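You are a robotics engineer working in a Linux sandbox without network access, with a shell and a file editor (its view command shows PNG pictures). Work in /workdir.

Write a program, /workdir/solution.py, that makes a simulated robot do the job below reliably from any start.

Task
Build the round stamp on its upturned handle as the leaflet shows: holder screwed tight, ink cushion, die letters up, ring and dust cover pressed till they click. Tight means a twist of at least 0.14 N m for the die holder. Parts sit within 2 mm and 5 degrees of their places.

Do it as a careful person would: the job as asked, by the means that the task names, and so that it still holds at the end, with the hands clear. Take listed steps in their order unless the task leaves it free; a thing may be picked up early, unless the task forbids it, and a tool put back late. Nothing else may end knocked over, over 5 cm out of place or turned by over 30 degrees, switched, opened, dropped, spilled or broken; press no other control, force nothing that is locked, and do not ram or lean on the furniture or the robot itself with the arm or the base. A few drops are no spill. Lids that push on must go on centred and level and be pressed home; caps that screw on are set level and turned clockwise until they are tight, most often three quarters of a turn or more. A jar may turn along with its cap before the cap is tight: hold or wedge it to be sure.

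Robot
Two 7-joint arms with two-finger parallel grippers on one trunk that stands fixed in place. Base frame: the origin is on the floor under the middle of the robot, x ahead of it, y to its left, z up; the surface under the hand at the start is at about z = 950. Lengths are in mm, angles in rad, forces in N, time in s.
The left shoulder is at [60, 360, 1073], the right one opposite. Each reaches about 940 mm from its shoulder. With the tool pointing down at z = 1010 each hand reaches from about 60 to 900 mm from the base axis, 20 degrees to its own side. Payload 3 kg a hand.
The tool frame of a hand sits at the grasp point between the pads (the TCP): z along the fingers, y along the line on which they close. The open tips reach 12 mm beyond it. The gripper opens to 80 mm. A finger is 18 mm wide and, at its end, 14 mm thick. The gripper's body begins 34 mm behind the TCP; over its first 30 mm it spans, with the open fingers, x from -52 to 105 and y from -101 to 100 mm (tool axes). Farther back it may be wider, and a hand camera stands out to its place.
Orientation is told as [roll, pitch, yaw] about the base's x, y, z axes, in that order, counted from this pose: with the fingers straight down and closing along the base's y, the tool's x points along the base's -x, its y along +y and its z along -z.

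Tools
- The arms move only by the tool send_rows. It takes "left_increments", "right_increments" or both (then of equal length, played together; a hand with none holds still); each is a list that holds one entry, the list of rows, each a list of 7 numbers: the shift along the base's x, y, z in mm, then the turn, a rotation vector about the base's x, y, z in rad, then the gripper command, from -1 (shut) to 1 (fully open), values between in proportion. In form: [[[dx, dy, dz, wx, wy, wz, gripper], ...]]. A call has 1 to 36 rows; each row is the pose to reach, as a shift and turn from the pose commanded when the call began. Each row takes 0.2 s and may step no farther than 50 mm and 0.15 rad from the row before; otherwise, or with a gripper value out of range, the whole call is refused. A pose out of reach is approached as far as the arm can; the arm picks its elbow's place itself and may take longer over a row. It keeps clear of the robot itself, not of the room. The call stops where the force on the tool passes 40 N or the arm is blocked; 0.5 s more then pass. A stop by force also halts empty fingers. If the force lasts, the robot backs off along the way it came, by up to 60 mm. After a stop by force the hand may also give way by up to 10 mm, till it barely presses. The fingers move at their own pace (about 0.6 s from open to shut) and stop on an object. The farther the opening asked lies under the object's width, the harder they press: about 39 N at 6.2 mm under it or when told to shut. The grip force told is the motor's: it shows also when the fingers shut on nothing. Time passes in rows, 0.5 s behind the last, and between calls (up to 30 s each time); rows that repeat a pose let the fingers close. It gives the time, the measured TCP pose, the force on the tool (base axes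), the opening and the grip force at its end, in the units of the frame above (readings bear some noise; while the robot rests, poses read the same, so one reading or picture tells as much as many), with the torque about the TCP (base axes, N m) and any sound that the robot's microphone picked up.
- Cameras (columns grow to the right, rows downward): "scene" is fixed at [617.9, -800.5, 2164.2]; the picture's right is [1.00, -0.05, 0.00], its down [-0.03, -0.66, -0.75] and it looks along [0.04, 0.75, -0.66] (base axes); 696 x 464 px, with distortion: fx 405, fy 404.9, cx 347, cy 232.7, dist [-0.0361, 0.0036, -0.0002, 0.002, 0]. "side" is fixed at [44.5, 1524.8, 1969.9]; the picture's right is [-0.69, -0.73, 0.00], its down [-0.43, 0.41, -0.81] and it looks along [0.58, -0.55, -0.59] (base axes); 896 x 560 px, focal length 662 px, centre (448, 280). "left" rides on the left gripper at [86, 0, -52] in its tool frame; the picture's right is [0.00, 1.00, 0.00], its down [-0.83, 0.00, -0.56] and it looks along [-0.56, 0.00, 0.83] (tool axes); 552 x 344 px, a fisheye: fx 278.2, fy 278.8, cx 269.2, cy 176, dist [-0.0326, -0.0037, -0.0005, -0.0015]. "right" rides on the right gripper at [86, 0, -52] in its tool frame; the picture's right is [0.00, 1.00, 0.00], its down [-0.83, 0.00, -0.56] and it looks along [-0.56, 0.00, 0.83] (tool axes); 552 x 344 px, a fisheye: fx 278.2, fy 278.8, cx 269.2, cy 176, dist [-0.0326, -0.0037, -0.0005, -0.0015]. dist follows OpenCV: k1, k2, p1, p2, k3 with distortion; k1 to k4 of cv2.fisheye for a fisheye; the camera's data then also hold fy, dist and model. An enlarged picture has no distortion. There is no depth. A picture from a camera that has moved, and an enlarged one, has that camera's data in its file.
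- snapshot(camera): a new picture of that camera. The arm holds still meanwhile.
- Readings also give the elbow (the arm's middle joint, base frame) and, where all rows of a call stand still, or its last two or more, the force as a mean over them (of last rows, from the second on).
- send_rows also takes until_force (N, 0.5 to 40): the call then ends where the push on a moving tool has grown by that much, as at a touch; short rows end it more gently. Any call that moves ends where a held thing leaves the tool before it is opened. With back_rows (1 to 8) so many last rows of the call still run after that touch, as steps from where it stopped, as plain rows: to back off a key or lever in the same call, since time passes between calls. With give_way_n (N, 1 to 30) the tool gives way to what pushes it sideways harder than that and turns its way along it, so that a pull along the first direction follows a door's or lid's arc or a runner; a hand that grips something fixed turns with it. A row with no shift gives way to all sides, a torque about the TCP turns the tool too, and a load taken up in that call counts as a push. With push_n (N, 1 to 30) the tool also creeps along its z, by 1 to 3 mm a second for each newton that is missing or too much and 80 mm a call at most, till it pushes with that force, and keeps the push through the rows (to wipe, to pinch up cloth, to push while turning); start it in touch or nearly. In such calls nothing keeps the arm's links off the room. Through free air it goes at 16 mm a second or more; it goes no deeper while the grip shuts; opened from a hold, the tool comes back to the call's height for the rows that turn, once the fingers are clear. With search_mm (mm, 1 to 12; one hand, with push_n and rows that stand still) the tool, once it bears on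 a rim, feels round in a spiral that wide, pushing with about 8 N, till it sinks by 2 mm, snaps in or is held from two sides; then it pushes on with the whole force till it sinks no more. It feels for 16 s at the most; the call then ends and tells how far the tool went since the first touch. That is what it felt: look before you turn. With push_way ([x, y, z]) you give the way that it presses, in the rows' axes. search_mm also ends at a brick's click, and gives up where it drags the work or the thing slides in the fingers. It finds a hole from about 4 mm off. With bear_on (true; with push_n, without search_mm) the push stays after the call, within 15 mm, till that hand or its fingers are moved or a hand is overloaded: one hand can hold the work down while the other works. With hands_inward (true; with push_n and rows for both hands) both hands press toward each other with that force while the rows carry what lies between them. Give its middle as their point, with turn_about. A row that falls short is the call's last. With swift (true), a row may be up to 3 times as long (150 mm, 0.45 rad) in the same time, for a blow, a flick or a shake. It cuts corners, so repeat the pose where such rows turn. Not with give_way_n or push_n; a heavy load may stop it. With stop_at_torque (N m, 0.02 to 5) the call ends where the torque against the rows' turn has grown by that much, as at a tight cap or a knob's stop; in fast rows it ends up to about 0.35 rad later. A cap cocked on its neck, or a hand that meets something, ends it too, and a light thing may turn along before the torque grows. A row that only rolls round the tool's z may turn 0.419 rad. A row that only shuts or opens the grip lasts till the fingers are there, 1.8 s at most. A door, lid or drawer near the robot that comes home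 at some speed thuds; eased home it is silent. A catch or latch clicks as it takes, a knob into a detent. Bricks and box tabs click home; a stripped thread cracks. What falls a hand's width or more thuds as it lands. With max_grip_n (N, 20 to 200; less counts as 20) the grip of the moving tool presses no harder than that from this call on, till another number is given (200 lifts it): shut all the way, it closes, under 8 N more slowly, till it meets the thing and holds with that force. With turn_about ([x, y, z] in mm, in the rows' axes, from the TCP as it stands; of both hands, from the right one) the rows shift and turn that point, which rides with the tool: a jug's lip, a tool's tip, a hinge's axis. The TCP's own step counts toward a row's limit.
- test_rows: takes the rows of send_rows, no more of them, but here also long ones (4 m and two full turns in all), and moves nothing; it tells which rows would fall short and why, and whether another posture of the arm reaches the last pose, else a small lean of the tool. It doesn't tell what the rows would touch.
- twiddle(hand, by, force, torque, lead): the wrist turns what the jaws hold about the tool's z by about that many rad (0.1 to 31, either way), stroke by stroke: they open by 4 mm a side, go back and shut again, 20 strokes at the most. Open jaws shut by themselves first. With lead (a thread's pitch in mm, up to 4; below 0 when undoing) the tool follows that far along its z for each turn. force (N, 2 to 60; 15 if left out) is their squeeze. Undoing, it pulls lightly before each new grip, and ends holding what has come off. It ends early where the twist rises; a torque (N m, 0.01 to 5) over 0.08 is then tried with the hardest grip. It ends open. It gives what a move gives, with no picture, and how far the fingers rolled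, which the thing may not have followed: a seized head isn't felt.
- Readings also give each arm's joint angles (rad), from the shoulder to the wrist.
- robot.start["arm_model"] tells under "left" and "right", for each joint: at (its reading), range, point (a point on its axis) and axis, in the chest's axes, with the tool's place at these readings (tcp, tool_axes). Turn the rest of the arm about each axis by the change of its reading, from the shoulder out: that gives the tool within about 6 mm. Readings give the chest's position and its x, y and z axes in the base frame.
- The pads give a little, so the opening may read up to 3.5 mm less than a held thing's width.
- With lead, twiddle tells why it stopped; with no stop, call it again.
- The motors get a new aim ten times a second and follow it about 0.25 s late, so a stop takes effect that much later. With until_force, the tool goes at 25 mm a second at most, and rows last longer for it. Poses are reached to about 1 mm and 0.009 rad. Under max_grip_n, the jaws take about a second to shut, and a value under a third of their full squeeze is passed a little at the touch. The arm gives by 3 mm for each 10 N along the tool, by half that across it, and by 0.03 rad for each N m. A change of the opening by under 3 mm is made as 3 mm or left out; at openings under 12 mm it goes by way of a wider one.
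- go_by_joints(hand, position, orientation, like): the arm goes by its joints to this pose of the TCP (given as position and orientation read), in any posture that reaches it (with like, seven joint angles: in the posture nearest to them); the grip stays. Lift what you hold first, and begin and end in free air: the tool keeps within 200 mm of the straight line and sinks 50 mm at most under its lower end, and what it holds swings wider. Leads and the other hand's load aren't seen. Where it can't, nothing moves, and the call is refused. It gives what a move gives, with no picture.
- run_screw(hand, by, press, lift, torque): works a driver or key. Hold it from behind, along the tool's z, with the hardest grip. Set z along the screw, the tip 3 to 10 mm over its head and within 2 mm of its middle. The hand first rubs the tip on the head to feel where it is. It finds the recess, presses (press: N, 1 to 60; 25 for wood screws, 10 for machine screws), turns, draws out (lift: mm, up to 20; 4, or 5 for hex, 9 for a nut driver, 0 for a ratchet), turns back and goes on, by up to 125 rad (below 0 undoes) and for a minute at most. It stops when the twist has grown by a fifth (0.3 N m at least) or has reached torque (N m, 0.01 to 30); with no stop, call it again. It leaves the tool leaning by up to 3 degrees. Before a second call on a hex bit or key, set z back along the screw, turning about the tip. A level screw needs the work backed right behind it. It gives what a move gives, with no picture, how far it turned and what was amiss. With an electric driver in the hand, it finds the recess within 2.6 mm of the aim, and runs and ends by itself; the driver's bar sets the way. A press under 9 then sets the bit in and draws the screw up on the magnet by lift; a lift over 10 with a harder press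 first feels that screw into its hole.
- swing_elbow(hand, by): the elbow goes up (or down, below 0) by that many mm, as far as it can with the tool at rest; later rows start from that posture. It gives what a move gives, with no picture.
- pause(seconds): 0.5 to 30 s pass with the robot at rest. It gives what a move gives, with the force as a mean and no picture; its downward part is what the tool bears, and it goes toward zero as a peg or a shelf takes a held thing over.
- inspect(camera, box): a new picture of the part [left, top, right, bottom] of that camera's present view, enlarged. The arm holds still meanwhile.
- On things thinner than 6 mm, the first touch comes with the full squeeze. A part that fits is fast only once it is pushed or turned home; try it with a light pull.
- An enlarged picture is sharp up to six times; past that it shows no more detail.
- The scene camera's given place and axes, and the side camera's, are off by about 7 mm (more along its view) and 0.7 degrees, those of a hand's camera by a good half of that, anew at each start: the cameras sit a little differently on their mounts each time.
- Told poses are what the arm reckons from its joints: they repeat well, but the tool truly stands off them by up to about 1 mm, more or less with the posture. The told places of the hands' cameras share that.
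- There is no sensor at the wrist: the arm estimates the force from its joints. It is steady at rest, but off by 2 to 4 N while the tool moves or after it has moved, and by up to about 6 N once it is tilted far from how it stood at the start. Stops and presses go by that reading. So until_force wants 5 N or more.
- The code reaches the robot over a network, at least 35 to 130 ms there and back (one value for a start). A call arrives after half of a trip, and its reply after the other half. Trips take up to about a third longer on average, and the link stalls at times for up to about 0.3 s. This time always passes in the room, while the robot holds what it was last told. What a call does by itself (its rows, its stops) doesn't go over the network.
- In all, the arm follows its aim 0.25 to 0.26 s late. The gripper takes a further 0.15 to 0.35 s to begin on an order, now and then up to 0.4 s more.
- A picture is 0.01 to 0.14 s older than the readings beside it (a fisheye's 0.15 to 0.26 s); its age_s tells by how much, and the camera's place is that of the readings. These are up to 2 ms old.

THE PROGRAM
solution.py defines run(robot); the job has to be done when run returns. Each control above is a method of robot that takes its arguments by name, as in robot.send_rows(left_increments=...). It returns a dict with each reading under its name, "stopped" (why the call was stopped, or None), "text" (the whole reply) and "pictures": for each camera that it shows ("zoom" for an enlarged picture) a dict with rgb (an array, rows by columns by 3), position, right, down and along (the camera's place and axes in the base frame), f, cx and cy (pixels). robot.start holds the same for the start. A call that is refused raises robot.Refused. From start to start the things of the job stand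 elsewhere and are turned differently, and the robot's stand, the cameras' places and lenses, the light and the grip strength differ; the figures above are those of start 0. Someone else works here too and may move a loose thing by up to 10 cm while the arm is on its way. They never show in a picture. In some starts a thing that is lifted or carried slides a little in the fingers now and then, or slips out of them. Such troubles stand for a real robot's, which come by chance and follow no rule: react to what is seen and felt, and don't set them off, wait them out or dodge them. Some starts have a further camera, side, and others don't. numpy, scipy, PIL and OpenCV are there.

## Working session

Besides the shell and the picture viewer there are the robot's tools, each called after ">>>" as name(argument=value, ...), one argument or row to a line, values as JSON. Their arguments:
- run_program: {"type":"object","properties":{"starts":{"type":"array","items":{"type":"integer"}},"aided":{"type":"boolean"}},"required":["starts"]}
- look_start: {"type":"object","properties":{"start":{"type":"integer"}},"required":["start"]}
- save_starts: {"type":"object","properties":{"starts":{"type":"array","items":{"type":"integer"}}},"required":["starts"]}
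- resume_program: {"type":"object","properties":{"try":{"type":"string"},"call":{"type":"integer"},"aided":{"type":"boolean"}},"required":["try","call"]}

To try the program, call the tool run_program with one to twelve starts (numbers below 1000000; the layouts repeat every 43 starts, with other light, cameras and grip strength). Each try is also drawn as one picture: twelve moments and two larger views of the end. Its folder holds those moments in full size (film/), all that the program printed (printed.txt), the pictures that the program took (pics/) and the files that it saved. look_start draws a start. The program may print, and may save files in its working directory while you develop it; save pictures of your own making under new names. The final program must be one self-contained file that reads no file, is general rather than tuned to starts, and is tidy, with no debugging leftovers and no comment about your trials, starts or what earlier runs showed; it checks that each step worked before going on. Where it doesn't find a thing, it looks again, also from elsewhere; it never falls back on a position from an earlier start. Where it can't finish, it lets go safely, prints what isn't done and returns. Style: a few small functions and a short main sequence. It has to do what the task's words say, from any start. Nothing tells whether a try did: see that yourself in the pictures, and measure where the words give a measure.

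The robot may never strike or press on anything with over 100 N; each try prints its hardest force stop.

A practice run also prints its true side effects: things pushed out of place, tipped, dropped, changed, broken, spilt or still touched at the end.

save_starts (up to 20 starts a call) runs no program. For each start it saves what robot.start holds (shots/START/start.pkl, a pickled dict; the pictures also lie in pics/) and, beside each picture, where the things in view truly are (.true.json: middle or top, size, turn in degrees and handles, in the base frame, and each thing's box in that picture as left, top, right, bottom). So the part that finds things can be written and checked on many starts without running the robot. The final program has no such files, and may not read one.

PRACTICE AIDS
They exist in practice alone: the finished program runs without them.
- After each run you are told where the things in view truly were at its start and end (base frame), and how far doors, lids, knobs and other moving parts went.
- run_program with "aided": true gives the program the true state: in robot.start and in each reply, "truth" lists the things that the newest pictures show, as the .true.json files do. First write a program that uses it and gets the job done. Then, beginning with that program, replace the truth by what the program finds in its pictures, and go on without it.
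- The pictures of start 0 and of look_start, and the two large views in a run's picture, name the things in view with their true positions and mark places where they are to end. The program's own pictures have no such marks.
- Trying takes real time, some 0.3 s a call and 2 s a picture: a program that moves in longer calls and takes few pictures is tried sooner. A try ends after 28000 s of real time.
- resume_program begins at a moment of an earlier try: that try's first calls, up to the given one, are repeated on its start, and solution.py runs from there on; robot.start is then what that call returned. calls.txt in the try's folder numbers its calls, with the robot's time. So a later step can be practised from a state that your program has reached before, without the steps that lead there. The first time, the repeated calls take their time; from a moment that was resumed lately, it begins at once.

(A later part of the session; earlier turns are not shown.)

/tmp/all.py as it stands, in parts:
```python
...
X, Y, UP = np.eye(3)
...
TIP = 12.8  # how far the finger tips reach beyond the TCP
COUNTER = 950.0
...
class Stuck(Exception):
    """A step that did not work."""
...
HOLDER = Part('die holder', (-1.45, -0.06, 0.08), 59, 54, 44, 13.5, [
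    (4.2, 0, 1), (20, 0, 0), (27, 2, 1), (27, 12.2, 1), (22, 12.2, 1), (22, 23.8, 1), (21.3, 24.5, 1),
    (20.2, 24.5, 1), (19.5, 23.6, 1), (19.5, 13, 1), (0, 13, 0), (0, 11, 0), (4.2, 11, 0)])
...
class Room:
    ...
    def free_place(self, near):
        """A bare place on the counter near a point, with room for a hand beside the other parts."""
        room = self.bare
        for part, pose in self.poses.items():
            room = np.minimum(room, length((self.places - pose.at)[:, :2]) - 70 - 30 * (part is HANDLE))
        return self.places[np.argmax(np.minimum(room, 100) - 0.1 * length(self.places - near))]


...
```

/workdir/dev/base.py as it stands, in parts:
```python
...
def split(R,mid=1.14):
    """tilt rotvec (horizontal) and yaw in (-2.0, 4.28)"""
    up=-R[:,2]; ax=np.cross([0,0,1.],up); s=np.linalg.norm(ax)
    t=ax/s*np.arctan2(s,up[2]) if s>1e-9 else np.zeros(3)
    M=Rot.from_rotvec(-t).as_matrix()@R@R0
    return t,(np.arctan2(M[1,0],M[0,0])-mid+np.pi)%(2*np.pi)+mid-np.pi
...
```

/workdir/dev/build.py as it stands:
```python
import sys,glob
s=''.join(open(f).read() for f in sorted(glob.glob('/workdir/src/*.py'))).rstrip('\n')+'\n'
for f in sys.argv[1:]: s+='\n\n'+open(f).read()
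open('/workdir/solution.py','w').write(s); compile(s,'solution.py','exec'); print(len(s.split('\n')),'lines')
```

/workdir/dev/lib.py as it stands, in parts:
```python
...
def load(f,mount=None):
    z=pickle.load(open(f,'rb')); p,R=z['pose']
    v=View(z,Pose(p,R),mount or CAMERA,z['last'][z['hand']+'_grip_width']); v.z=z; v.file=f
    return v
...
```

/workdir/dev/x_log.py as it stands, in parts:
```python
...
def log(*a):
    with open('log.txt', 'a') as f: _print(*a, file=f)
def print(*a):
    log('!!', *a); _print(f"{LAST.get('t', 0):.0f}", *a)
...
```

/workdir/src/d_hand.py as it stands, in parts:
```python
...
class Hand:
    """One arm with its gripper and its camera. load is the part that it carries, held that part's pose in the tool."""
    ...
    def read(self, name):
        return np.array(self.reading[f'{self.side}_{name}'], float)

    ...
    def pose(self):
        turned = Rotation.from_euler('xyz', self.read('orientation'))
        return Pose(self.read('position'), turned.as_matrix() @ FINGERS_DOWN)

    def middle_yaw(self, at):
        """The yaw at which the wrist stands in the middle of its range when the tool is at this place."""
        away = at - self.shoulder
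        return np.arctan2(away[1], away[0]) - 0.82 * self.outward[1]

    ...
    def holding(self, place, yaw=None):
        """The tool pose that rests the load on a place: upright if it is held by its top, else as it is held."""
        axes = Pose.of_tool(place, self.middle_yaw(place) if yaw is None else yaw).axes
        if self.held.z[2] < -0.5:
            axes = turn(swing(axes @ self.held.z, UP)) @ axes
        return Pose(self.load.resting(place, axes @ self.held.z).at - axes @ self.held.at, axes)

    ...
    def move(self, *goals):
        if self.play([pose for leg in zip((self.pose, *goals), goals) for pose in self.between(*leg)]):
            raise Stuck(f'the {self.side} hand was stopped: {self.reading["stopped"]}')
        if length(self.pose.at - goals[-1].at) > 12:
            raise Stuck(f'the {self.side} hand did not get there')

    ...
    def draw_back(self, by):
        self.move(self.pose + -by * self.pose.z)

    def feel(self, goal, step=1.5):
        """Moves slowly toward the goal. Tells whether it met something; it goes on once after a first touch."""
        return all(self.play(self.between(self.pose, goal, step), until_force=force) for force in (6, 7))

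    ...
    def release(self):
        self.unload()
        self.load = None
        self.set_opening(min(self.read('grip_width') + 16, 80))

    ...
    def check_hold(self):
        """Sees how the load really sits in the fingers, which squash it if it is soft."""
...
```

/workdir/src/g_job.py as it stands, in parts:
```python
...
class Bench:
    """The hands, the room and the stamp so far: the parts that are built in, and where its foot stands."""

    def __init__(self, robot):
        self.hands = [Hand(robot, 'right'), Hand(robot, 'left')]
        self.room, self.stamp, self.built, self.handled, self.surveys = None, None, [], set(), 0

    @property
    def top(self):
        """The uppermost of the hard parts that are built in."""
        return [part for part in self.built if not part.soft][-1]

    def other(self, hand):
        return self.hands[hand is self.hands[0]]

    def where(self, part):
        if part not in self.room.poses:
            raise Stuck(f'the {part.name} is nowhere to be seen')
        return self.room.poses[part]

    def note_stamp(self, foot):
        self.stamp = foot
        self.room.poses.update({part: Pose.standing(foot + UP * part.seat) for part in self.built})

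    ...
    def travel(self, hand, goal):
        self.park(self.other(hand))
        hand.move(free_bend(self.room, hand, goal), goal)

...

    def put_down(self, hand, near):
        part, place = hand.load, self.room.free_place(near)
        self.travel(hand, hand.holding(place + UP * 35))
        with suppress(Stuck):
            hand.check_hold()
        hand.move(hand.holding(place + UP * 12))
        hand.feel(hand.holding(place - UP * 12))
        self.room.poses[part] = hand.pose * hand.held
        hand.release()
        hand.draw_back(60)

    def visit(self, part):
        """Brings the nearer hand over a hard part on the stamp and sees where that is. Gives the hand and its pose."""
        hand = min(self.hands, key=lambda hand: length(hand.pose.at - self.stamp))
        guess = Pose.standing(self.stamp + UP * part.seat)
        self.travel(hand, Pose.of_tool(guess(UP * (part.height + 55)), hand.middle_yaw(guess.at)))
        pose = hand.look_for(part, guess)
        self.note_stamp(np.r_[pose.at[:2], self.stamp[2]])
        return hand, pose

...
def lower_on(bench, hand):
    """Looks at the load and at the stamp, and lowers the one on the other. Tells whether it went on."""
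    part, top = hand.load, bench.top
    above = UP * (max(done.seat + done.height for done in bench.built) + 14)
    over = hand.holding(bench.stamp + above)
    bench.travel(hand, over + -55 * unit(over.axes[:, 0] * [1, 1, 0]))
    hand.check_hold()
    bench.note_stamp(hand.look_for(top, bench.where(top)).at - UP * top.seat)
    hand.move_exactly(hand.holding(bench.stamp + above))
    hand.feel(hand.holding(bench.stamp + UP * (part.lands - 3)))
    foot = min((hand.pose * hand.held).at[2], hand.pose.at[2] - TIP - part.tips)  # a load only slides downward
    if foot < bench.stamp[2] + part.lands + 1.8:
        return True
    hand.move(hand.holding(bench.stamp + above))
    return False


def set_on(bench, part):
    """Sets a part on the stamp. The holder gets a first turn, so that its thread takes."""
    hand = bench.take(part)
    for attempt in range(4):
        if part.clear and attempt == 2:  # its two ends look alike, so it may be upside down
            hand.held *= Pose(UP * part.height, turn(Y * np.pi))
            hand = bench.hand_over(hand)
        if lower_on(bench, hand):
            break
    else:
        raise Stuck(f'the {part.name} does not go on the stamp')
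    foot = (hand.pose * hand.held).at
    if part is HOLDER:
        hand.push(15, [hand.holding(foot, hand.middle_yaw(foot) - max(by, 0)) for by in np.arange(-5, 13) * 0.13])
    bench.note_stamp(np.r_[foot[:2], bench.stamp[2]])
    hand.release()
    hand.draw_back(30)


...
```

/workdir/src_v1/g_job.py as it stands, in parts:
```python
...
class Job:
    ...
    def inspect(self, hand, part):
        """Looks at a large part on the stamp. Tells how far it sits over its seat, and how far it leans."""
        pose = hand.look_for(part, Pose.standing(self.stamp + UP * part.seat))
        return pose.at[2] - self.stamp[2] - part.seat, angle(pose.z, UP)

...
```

View /workdir/runs/044_start377712/film.png

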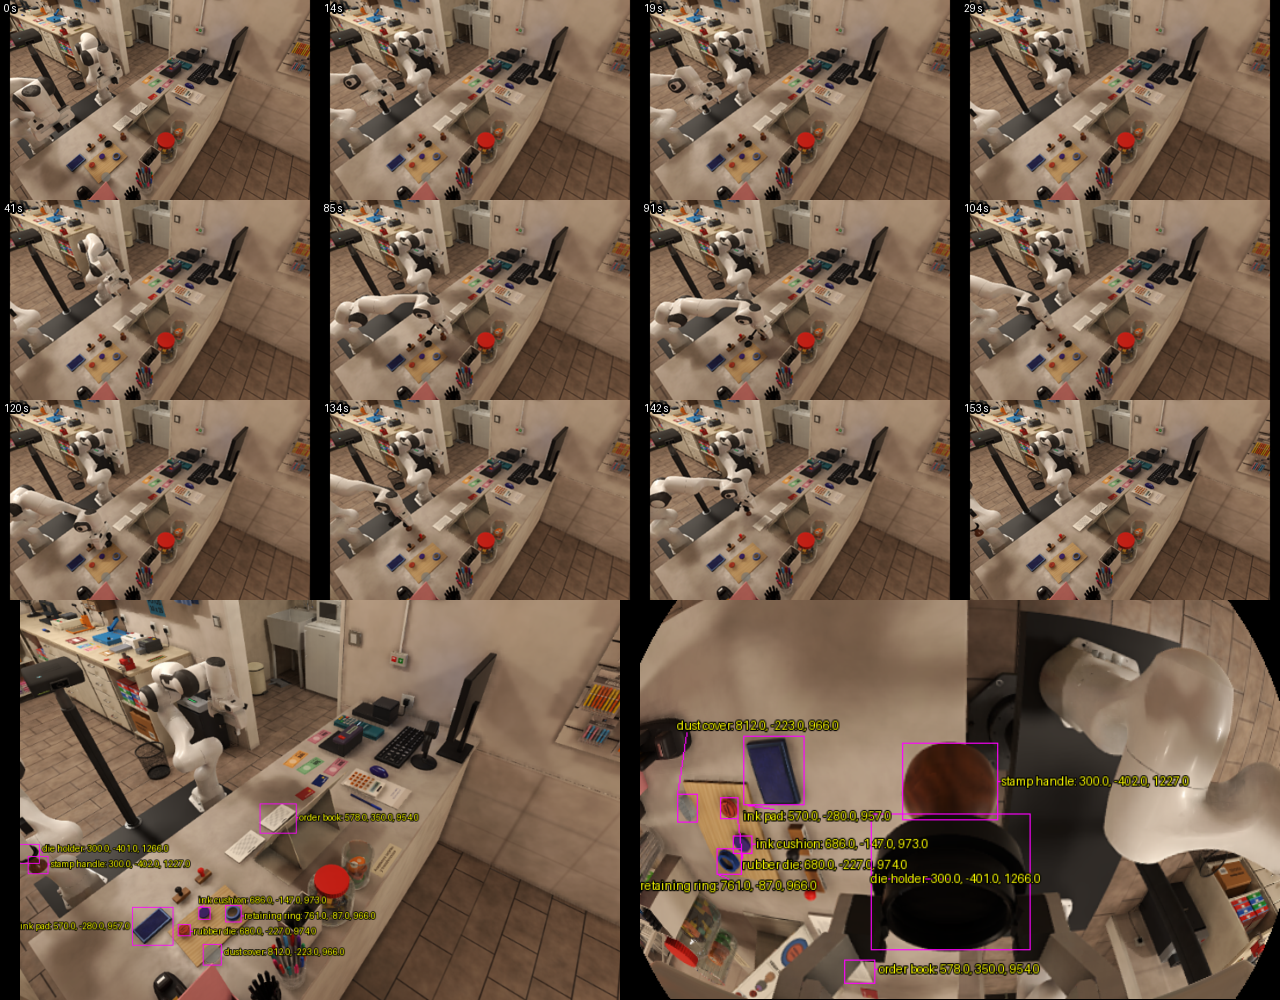

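```bash
cd /workdir; sed -n '50,90p' runs/044_start377712/calls.txt | cut -c1-160; ls runs/044_start377712/pics | tail -20
```

```text
50 95.7 s send_rows
51 97.1 s send_rows
52 100.0 s send_rows
53 100.1 s inspect
54 101.4 s send_rows
55 104.3 s send_rows
56 105.7 s send_rows
57 107.9 s send_rows
58 109.3 s send_rows
59 109.5 s inspect
60 113.1 s send_rows
61 113.2 s inspect
62 114.8 s send_rows
63 118.3 s send_rows
64 119.5 s send_rows
65 120.7 s send_rows
66 122.8 s send_rows
67 124.2 s send_rows
68 127.2 s send_rows
69 127.4 s inspect
70 127.6 s inspect
71 129.1 s send_rows
72 132.6 s send_rows
73 134.1 s send_rows
74 135.3 s send_rows
75 136.9 s send_rows
76 137.1 s inspect
77 137.3 s inspect
78 139.3 s send_rows
79 140.6 s send_rows
80 141.9 s send_rows
81 143.2 s send_rows
82 144.4 s send_rows
83 145.7 s send_rows
84 146.9 s send_rows
85 151.4 s send_rows
86 152.6 s swing_elbow
045_zoom.json
045_zoom.png
047_zoom.json
047_zoom.png
053_zoom.json
053_zoom.png
064_zoom.json
064_zoom.png
071_zoom.json
071_zoom.png
074_zoom.json
074_zoom.png
084_zoom.json
084_zoom.png
085_zoom.json
085_zoom.png
092_zoom.json
092_zoom.png
093_zoom.json
093_zoom.png
```

```bash
cd /workdir; python3 dev/build.py dev/x_log.py
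```

```text
1202 lines
```

>>> run_program(
  starts=[377712],
  aided=true,
)

```text
start 377712: the program ran to its end; ended at 585 s after 333 calls; force stops 0; side effects: none; picture: runs/045_start377712/film.png
truly, at the start (base frame, mm): stamp handle middle [686.0, 52.0, 982.0], turned -61.0 degrees; ink cushion middle [686.0, -147.0, 973.0], turned -94.0 degrees; rubber die middle [680.0, -227.0, 974.0], turned -94.0 degrees; die holder middle [640.0, -55.0, 970.0], turned 42.0 degrees; retaining ring middle [761.0, -87.0, 966.0], turned -136.0 degrees; dust cover middle [812.0, -223.0, 966.0], turned 42.0 degrees; invoice book middle [578.0, 150.0, 954.0], turned -90.0 degrees; ink pad middle [570.0, -280.0, 957.0], turned -90.0 degrees; copia fiel stamp middle [558.0, -150.0, 980.0], turned -90.0 degrees; round stamp leaflet middle [751.0, 329.0, 1083.0], turned -92.0 degrees; order book middle [578.0, 350.0, 954.0], turned -90.0 degrees; stamp parts board middle [726.0, -150.0, 960.0], turned -94.0 degrees; pagado stamp middle [558.0, -50.0, 980.0], turned -90.0 degrees; tape dispenser roll middle [890.0, -374.0, 1022.0], turned to 0.0 degrees (shut 0.0, open 360.0); tape dispenser middle [845.0, -371.0, 989.0], turned -94.0 degrees
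truly, at the end (base frame, mm): stamp handle middle [414.0, -65.0, 982.0], turned -102.0 degrees; ink cushion middle [414.0, -65.0, 1021.0], turned -105.0 degrees; rubber die middle [414.0, -65.0, 1028.0], turned -100.0 degrees; die holder middle [414.0, -65.0, 1016.0], turned -38.0 degrees; retaining ring middle [414.0, -65.0, 1024.0], turned -169.0 degrees; dust cover middle [414.0, -65.0, 1029.0], turned 97.0 degrees; order book middle [578.0, 350.0, 954.0], turned -90.0 degrees; ink pad middle [570.0, -280.0, 957.0], turned -90.0 degrees
truly, parts that move: tape dispenser roll turns from 0 (shut) to 360 (open) degrees: 0 at the start, 0 to 0 on the way, 0 at the end
107 the die holder is not where it was; looking again
```

```bash
cd /workdir; ls runs/044_start377712; cd runs/044_start377712/pics; cat 084_zoom.json | head -c 600; python3 - <<'E'
import cv2,numpy as np
ims=[cv2.rotate(cv2.resize(cv2.imread(f'{n}_zoom.png'),(300,300)),cv2.ROTATE_180) for n in ('074','084','085','092','093')]
cv2.imwrite('/workdir/pics/a.png',np.hstack(ims))
E
cat > /workdir/dev/x_show.py <<'E'
def run(robot):
    s = robot.start
    print({k: v for k, v in s.items() if k.startswith('right_') and 'joint' not in k and 'elbow' not in k}, s['stopped'])
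    r = robot.inspect(camera='right', box=[150, 50, 400, 300])
    print([(t['name'], t['centre'], t['tilt']) for t in r.get('truth', []) if t['name'] in ('stamp handle', 'die holder')])
E
cd /workdir; python3 dev/build.py dev/x_show.py
```

```text
calls.txt
film
film.png
pics
printed.txt
solution.py
{"position": [401.0, -84.1, 1106.7], "right": [-0.9998, 0.018, -0.0018], "down": [0.0138, 0.8275, 0.5613], "along": [0.0117, 0.5611, -0.8276], "f": 628.2, "cx": 285.8, "cy": 57.8, "age_s": 0.163}1122 lines
```

View /workdir/pics/a.png

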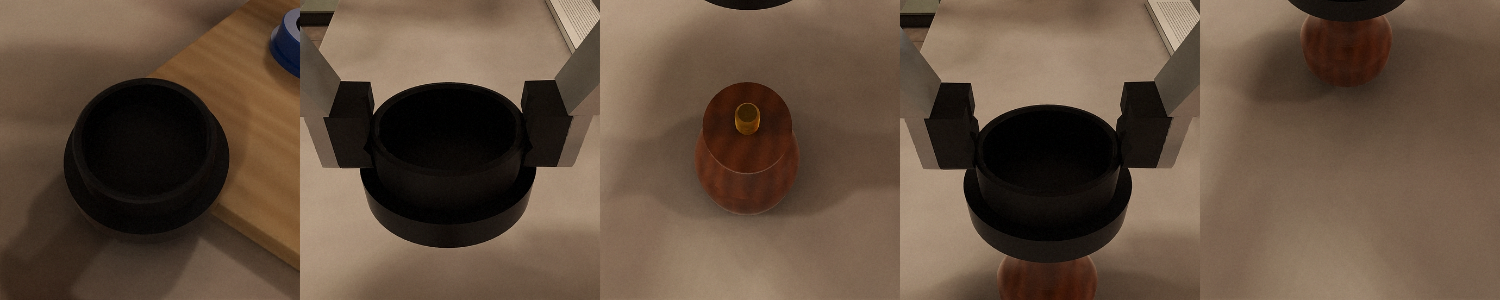

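>>> resume_program(
  try="runs/044_start377712",
  call=73,
  aided=true,
)

```text
start 377712: the program ran to its end; ended at 134 s after 1 calls; force stops 0; side effects: rs holder is still touched; picture: runs/046_start377712/film.png
truly, at the start (base frame, mm): stamp handle middle [686.0, 52.0, 982.0], turned -61.0 degrees; ink cushion middle [686.0, -147.0, 973.0], turned -94.0 degrees; rubber die middle [680.0, -227.0, 974.0], turned -94.0 degrees; die holder middle [640.0, -55.0, 970.0], turned 42.0 degrees; retaining ring middle [761.0, -87.0, 966.0], turned -136.0 degrees; dust cover middle [812.0, -223.0, 966.0], turned 42.0 degrees; invoice book middle [578.0, 150.0, 954.0], turned -90.0 degrees; ink pad middle [570.0, -280.0, 957.0], turned -90.0 degrees; copia fiel stamp middle [558.0, -150.0, 980.0], turned -90.0 degrees; round stamp leaflet middle [751.0, 329.0, 1083.0], turned -92.0 degrees; order book middle [578.0, 350.0, 954.0], turned -90.0 degrees; stamp parts board middle [726.0, -150.0, 960.0], turned -94.0 degrees; pagado stamp middle [558.0, -50.0, 980.0], turned -90.0 degrees; tape dispenser roll middle [890.0, -374.0, 1022.0], turned to 0.0 degrees (shut 0.0, open 360.0); tape dispenser middle [845.0, -371.0, 989.0], turned -94.0 degrees
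truly, at the end (base frame, mm): stamp handle middle [403.0, -53.0, 982.0], turned -62.0 degrees; ink cushion middle [686.0, -147.0, 973.0], turned -94.0 degrees; rubber die middle [680.0, -227.0, 974.0], turned -94.0 degrees; die holder middle [403.0, -53.0, 1021.0], turned 100.0 degrees; retaining ring middle [761.0, -87.0, 966.0], turned -136.0 degrees; dust cover middle [812.0, -223.0, 966.0], turned 42.0 degrees; pagado stamp middle [558.0, -50.0, 980.0], turned -90.0 degrees; copia fiel stamp middle [558.0, -150.0, 980.0], turned -90.0 degrees; invoice book middle [578.0, 150.0, 954.0], turned -90.0 degrees; ink pad middle [570.0, -280.0, 957.0], turned -90.0 degrees; stamp parts board middle [726.0, -150.0, 960.0], turned -94.0 degrees; order book middle [578.0, 350.0, 954.0], turned -90.0 degrees
truly, parts that move: tape dispenser roll turns from 0 (shut) to 360 (open) degrees: 0 at the start, 0 to 0 on the way, 0 at the end
{'right_position': [402.7, -53.5, 1041.2], 'right_orientation': [0.0, -0.011, 1.551], 'right_ft_force': [-0.8, -0.4, 1.4], 'right_torque': [0.08, -0.06, 0.07], 'right_grip_width': 42.2, 'right_finger_force': 39.5} stopped in row 4 (right hand): the force on the tool changed by as much as was asked; the commanded pose now lies on the row's line, as far along as the tool got
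[('stamp handle', [403.0, -53.0, 982.0], 0), ('die holder', [403.0, -53.0, 1021.0], 0)]
```

```bash
cd /workdir; python3 - <<'E'
p='src/d_hand.py'; s=open(p).read()
old="""    def middle_yaw(self, at):
"""
new='''    @property
    def foot(self):
        """How high the load's foot is. In the fingers it only ever slides downward."""
        return min((self.pose * self.held).at[2], self.pose.at[2] - TIP - self.load.tips)

    def middle_yaw(self, at):
'''
assert s.count(old)==1
s=s.replace(old,new); open(p,'w').write(s)
p='src/g_job.py'; s=open(p).read()
old=s[s.index("    foot = min((hand.pose * hand.held).at[2], hand.pose"):s.index("def set_on")]
new='''    highest = bench.stamp[2] + part.lands + 1.8
    if hand.foot > highest:  # it may have slid in the fingers since it was looked at
        with suppress(Stuck):
            hand.check_hold()
    if hand.foot <= highest:
        return True
    hand.move(hand.holding(bench.stamp + above))
    return False


'''
s=s.replace(old,new)
old=s[s.index("    def put_down"):s.index("    def visit")]
new='''    def put_down(self, hand, near):
        """Feels the load down on a bare place, from high enough that the stamp may hang from it."""
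        part, place = hand.load, self.room.free_place(near)
        self.travel(hand, hand.holding(place + UP * (part.lands + 35)))
        with suppress(Stuck):
            hand.check_hold()
        hand.move(hand.holding(place + UP * (part.lands + 12)))
        hand.feel(hand.holding(place - UP * 12), 2)
        self.room.poses[part] = hand.pose * hand.held
        if self.built and hand.foot > COUNTER + part.seat - 5:
            self.note_stamp(place)
        hand.release()
        hand.draw_back(60)

'''
s=s.replace(old,new); open(p,'w').write(s)
E
cat > dev/x_slide.py <<'E'
import os
START = int(os.getcwd().split('start')[-1])
_lower_on, _mx, _ch = lower_on, Hand.move_exactly, Hand.check_hold
ST = dict(inside=False, done=set(), blind=False)
def lower_on(b, h):
    ST['inside'] = h.load.name not in ST['done']; ST['done'].add(h.load.name)
    try: return _lower_on(b, h)
    finally: ST['inside'] = ST['blind'] = False
def mx(h, goal):
    _mx(h, goal)
    if ST['inside']:
        ST['inside'] = False
        by = 6 if not h.load.soft else 3
        h.held = h.held + -UP * by
        ST['lie'] = True
        ST['blind'] = START % 2 == 1 and h.load is HOLDER
        log('DROP staged slide', h.load.name, 'blind' * ST['blind'])
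Hand.move_exactly = mx
def ch(h):
    if ST['blind']:
        ST['blind'] = False; raise Stuck('blind')
    ST['lie'] = False
    _ch(h)
Hand.check_hold = ch
_foot = Hand.foot.fget
Hand.foot = property(lambda h: (h.pose * h.held).at[2] if ST.get('lie') else _foot(h))
E
python3 dev/build.py dev/x_log.py dev/x_slide.py
```

```text
1241 lines
```

>>> run_program(
  starts=[13,15,6,10],
  aided=true,
)

```text
start 13: the program ran to its end; ended at 694 s after 406 calls; force stops 0; side effects: none; picture: runs/047_start13/film.png
truly, at the start (base frame, mm): stamp handle middle [686.0, 187.0, 982.0], turned -97.0 degrees; ink cushion middle [625.0, -39.0, 973.0], turned -94.0 degrees; rubber die middle [619.0, -119.0, 974.0], turned -94.0 degrees; die holder middle [669.0, 53.0, 971.0], turned 173.0 degrees; retaining ring middle [749.0, 67.0, 964.0], turned -130.0 degrees; dust cover middle [738.0, -43.0, 968.0], turned 53.0 degrees; round stamp leaflet middle [744.0, 459.0, 1083.0], turned -96.0 degrees; order book middle [528.0, 450.0, 954.0], turned -90.0 degrees; copia fiel stamp middle [508.0, -50.0, 980.0], turned -90.0 degrees; invoice book middle [528.0, 250.0, 954.0], turned -90.0 degrees; ink pad middle [520.0, -180.0, 957.0], turned -90.0 degrees; pagado stamp middle [508.0, 50.0, 980.0], turned -90.0 degrees; stamp parts board middle [665.0, -42.0, 960.0], turned -94.0 degrees; bank card middle [525.0, 650.0, 951.0], turned -98.0 degrees; red jar lid middle [966.0, 234.0, 1124.0], turned -90.0 degrees; highlighter middle [937.0, 224.0, 1051.0], turned 19.0 degrees
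truly, at the end (base frame, mm): stamp handle middle [370.0, -235.0, 982.0], turned -126.0 degrees; ink cushion middle [369.0, -235.0, 1021.0], turned -55.0 degrees; rubber die middle [370.0, -235.0, 1028.0], turned -115.0 degrees; die holder middle [370.0, -235.0, 1016.0], turned -20.0 degrees; retaining ring middle [370.0, -235.0, 1024.0], turned -104.0 degrees; dust cover middle [370.0, -235.0, 1029.0], turned 33.0 degrees; order book middle [528.0, 450.0, 954.0], turned -90.0 degrees; invoice book middle [528.0, 250.0, 954.0], turned -90.0 degrees
truly, parts that move: tape dispenser roll turns from 0 (shut) to 360 (open) degrees: 0 at the start, 0 to 0 on the way, 0 at the end
84 the handle is not where it was; looking again
227 the handle is not where it was; looking again

start 15: the program ran to its end; ended at 588 s after 356 calls; force stops 0; side effects: none; picture: runs/047_start15/film.png
truly, at the start (base frame, mm): stamp handle middle [673.0, 125.0, 982.0], turned -70.0 degrees; ink cushion middle [645.0, -118.0, 973.0], turned -87.0 degrees; rubber die middle [649.0, -197.0, 974.0], turned -87.0 degrees; die holder middle [567.0, 34.0, 962.0], turned -85.0 degrees; retaining ring middle [761.0, -10.0, 965.0], turned 173.0 degrees; dust cover middle [758.0, -221.0, 966.0], turned -88.0 degrees; invoice book middle [528.0, 200.0, 954.0], turned -90.0 degrees; pagado stamp middle [508.0, 0.0, 980.0], turned -90.0 degrees; copia fiel stamp middle [508.0, -100.0, 980.0], turned -90.0 degrees; ink pad middle [520.0, -230.0, 957.0], turned -90.0 degrees; order book middle [528.0, 400.0, 954.0], turned -90.0 degrees; stamp parts board middle [685.0, -116.0, 960.0], turned -87.0 degrees; round stamp leaflet middle [720.0, 467.0, 1083.0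], turned -96.0 degrees
truly, at the end (base frame, mm): stamp handle middle [366.0, -236.0, 982.0], turned 0.0 degrees; ink cushion middle [365.0, -236.0, 1021.0], turned -78.0 degrees; rubber die middle [366.0, -236.0, 1028.0], turned -124.0 degrees; die holder middle [366.0, -236.0, 1016.0], turned 15.0 degrees; retaining ring middle [366.0, -236.0, 1024.0], turned -146.0 degrees; dust cover middle [366.0, -236.0, 1029.0], turned 44.0 degrees; order book middle [528.0, 400.0, 954.0], turned -90.0 degrees; ink pad middle [520.0, -230.0, 957.0], turned -90.0 degrees; invoice book middle [528.0, 200.0, 954.0], turned -90.0 degrees; bank card middle [525.0, 600.0, 951.0], turned -98.0 degrees
truly, parts that move: tape dispenser roll turns from 0 (shut) to 360 (open) degrees: 0 at the start, 0 to 0 on the way, 0 at the end
128 the handle is not where it was; looking again

start 6: the program ran to its end; ended at 496 s after 300 calls; force stops 1, the hardest at 40 N; side effects: none; picture: runs/047_start6/film.png
truly, at the start (base frame, mm): stamp handle middle [660.0, 110.0, 982.0], turned -75.0 degrees; ink cushion middle [635.0, -88.0, 973.0], turned -96.0 degrees; rubber die middle [626.0, -168.0, 974.0], turned -96.0 degrees; die holder middle [675.0, 15.0, 971.0], turned 6.0 degrees; retaining ring middle [757.0, -49.0, 966.0], turned -82.0 degrees; dust cover middle [743.0, -211.0, 965.0], turned 23.0 degrees; copia fiel stamp middle [508.0, -100.0, 980.0], turned -90.0 degrees; ink pad middle [520.0, -230.0, 957.0], turned -90.0 degrees; round stamp leaflet middle [770.0, 383.0, 1083.0], turned -92.0 degrees; pagado stamp middle [508.0, 0.0, 980.0], turned -90.0 degrees; invoice book middle [528.0, 200.0, 954.0], turned -90.0 degrees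; red jar lid middle [965.0, 184.0, 1124.0], turned -90.0 degrees; stamp parts board middle [674.0, -92.0, 960.0], turned -96.0 degrees; order book middle [528.0, 400.0, 954.0], turned -90.0 degrees; highlighter middle [937.0, 174.0, 1051.0], turned 19.0 degrees; highlighter middle [945.0, 206.0, 1038.0], turned -48.0 degrees
truly, at the end (base frame, mm): stamp handle middle [360.0, -74.0, 982.0], turned -112.0 degrees; ink cushion middle [359.0, -74.0, 1021.0], turned -83.0 degrees; rubber die middle [360.0, -74.0, 1028.0], turned -126.0 degrees; die holder middle [360.0, -74.0, 1016.0], turned 0.0 degrees; retaining ring middle [360.0, -74.0, 1024.0], turned -112.0 degrees; dust cover middle [360.0, -74.0, 1029.0], turned 173.0 degrees; order book middle [528.0, 400.0, 954.0], turned -90.0 degrees; ink pad middle [520.0, -230.0, 957.0], turned -90.0 degrees; invoice book middle [528.0, 200.0, 954.0], turned -90.0 degrees; bank card middle [525.0, 600.0, 951.0], turned -98.0 degrees
truly, parts that move: tape dispenser roll turns from 0 (shut) to 360 (open) degrees: 0 at the start, 0 to 0 on the way, 0 at the end

start 10: the program ran to its end; ended at 540 s after 317 calls; force stops 1, the hardest at 40 N; side effects: none; picture: runs/047_start10/film.png
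truly, at the start (base frame, mm): stamp handle middle [722.0, 220.0, 982.0], turned -54.0 degrees; ink cushion middle [675.0, 0.0, 973.0], turned -90.0 degrees; rubber die middle [675.0, -80.0, 974.0], turned -90.0 degrees; die holder middle [666.0, 130.0, 969.0], turned -18.0 degrees; retaining ring middle [758.0, 63.0, 966.0], turned -168.0 degrees; dust cover middle [807.0, -12.0, 966.0], turned 83.0 degrees; invoice book middle [578.0, 300.0, 954.0], turned -90.0 degrees; ink pad middle [570.0, -130.0, 957.0], turned -90.0 degrees; order book middle [578.0, 500.0, 954.0], turned -90.0 degrees; copia fiel stamp middle [558.0, 0.0, 980.0], turned -90.0 degrees; pagado stamp middle [558.0, 100.0, 980.0], turned -90.0 degrees; stamp parts board middle [715.0, 0.0, 960.0], turned -90.0 degrees
truly, at the end (base frame, mm): stamp handle middle [409.0, -64.0, 982.0], turned -160.0 degrees; ink cushion middle [408.0, -64.0, 1021.0], turned -123.0 degrees; rubber die middle [409.0, -64.0, 1028.0], turned -138.0 degrees; die holder middle [409.0, -64.0, 1016.0], turned -109.0 degrees; retaining ring middle [409.0, -64.0, 1024.0], turned -179.0 degrees; dust cover middle [409.0, -64.0, 1029.0], turned -178.0 degrees; invoice book middle [578.0, 300.0, 954.0], turned -90.0 degrees; order book middle [578.0, 500.0, 954.0], turned -90.0 degrees
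truly, parts that move: tape dispenser roll turns from 0 (shut) to 360 (open) degrees: 0 at the start, 0 to 0 on the way, 0 at the end
```

```bash
cd /workdir; for d in runs/047_*; do echo == $d; grep -h "^rel\|before handle\| wring " $d/log.txt | sed 's/.*rel/rel/' | tr '\n' ' '; echo; grep -A4 "staged slide" $d/log.txt | grep -E " hold | lower " | sed -E 's/array//; s/ +/ /g' | cut -c1-150; done; grep "limit at 4" runs/047_*/log.txt | cut -c6-130
```

```text
== runs/047_start10
rel 50.0 rel 51.0 
 130.8 l #25 hold die holder share [0.87] off=[ 0.16 -0.15 -0.34] z=[-0. -0. -1.] w=42.9 err=[-0.22 -0.11 -0.01] ttilt=0 
 130.8 l lower True (59, ([ 0.11, -0.17, 58.79]))
 374.9 r #40 hold ink cushion share [0.81] off=[ 1.74 0.3 -1.23] z=[-0.03 0. -1. ] w=36.3 err=[ 0.16 -0.61 1.31] ttilt=1 
 374.9 r lower True (76, ([ 0.34, -1.47, 77.09]))
 410.8 r #45 hold rubber die share [0.89] off=[ 0.6 0.06 -1.24] z=[ 0. 0. -1.] w=34.7 err=[-0.21 -0.5 0.14] ttilt=0 
 410.8 r lower True (76.5, ([-0.28, -0.58, 78.28]))
 458.5 l #51 hold retaining ring share [0.86] off=[ 0.24 -0.07 0.35] z=[-0. -0. -1.] w=47.6 err=[-0.11 0.25 -0.54] ttilt=0 
 516.3 l #57 hold dust cover share [0.67] off=[-7.14 -0.14 2.15] z=[ 0.59 -0. -0.81] w=52.6 err=[-0.41 0.07 0.07] ttilt=1 
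== runs/047_start13
rel 106.0 
 225.5 l lower False (59, ([-0.14, 0.3 , 77.6 ]))
 227.1 l #42 hold die holder share [0.89] off=[-0.53 0.07 -0.56] z=[-0. -0. -1.] w=42.9 err=[0.07 0.12 0.31] ttilt=0 
 537.1 r #75 hold ink cushion share [0.87] off=[ 0.35 -0.15 0.06] z=[-0. -0. -1.] w=36.0 err=[0.55 0.12 0.43] ttilt=1 
 537.1 r lower True (76, ([ 0.7 , 0.02, 75.82]))
 573.9 r #80 hold rubber die share [0.84] off=[ 0.67 -0.08 -0.01] z=[ 0. -0. -1.] w=35.0 err=[ 0.13 -0.02 0.32] ttilt=0 
 573.9 r lower True (76.5, ([ 0.3 , -0.05, 76.82]))
 619.6 l #86 hold retaining ring share [0.87] off=[0.4 0. 1.63] z=[-0.01 0. -1. ] w=47.5 err=[-0.13 0.08 -0.13] ttilt=0 
 672.5 r #91 hold dust cover share [0.69] off=[ 0.18 -0.01 0.41] z=[ 0.01 0. -1. ] w=52.8 err=[-0.22 -0.79 0.79] ttilt=0 
== runs/047_start15
rel 15.0 
 125.9 l lower False (59, ([ 0.01, 0.37, 77.53]))
 127.5 l #25 hold die holder share [0.85] off=[0.59 0.09 0.28] z=[ 0. 0. -1.] w=43.3 err=[ 0.25 -0.93 0.47] ttilt=0 
 438.8 r #58 hold ink cushion share [0.88] off=[ 1.39 0.17 -0.95] z=[-0.01 0. -1. ] w=36.3 err=[0.27 0.22 0.54] ttilt=0 
 438.8 r lower True (76, ([ 0. , -0.59, 76.71]))
 475.6 r #63 hold rubber die share [0.83] off=[ 0.74 0.14 -0.94] z=[ 0. 0. -1.] w=34.7 err=[ 0.7 -0.64 1.33] ttilt=0 
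 475.6 r lower True (76.5, ([-0.03, -0.28, 77.93]))
 517.7 r #69 hold retaining ring share [0.88] off=[4.81 0.07 3.04] z=[-0.45 0. -0.89] w=47.6 err=[ 0.78 -0.03 0.53] ttilt=1 
 567.0 r #74 hold dust cover share [0.67] off=[-0.03 -0.02 0.05] z=[ 0.02 0. -1. ] w=53.0 err=[0.66 0.75 0.85] ttilt=1 
== runs/047_start6
rel 112.0 rel 112.0 
 130.1 l #25 hold die holder share [0.85] off=[ 0.28 0.15 -0.56] z=[-0. 0. -1.] w=42.7 err=[ 0.73 -0.32 0.61] ttilt=0 
 130.1 l lower True (59, ([ 0.35, 0.22, 59.3 ]))
 347.2 r #39 hold ink cushion share [0.84] off=[ 0.8 0.24 -0.13] z=[-0.02 0. -1. ] w=36.2 err=[-0.24 0.32 0.93] ttilt=1 
 347.2 r lower True (76, ([-0.26, -0.02, 75.74]))
 381.9 r #44 hold rubber die share [0.91] off=[ 0.74 -0.05 -0.7 ] z=[-0. 0. -1.] w=34.6 err=[-0.15 -0.51 1.3 ] ttilt=0 
 381.9 r lower True (76.5, ([ 0.39, 0.14, 77.15]))
 422.7 r #50 hold retaining ring share [0.88] off=[-0.14 0.06 -0.28] z=[-0. 0. -1.] w=48.1 err=[-0.41 -0.89 0.48] ttilt=0 
 475.0 r #55 hold dust cover share [0.74] off=[-0.11 0.11 -0.03] z=[ 0. 0. -1.] w=52.7 err=[-0.31 -0.29 0.73] ttilt=0 
047_start10/log.txt: 238.1 l   send 12 push_=30 p [ 404.1  -59.  1030.1] yaw=-0.80 F [0.7 0.1 1.4] Tz -0.04 w 43.3 STOP row 5
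047_start6/log.txt: 313.0 l   send 4 p [ 359.5  -72.  1028.5] yaw=-1.43 F [3. 0. 3.] Tz 0.06 w 42.7 STOP row 2 (left hand): t
```

```bash
cd /workdir; python3 dev/build.py; md5sum solution.py; awk 'length>120' solution.py | wc -l; python3 - <<'E'
import random
random.seed(20261230)
L=list(range(43)); random.shuffle(L)
S=[l+43*random.randrange(100,23000) for l in L]
for i in range(0,43,8): print(S[i:i+8])
E
```

```text
1126 lines
eaa166853066e3ca35bab15b9d434b80  solution.py
0
[843089, 119515, 753407, 295374, 73552, 101091, 330414, 881705]
[625042, 308698, 667571, 712252, 361547, 20226, 193720, 352928]
[556276, 834359, 250742, 915569, 613046, 984493, 419442, 623007]
[977100, 189146, 265759, 112684, 600005, 14078, 951228, 426925]
[858638, 25892, 944271, 465302, 593182, 880110, 690375, 676620]
[747891, 445516, 526160]
```

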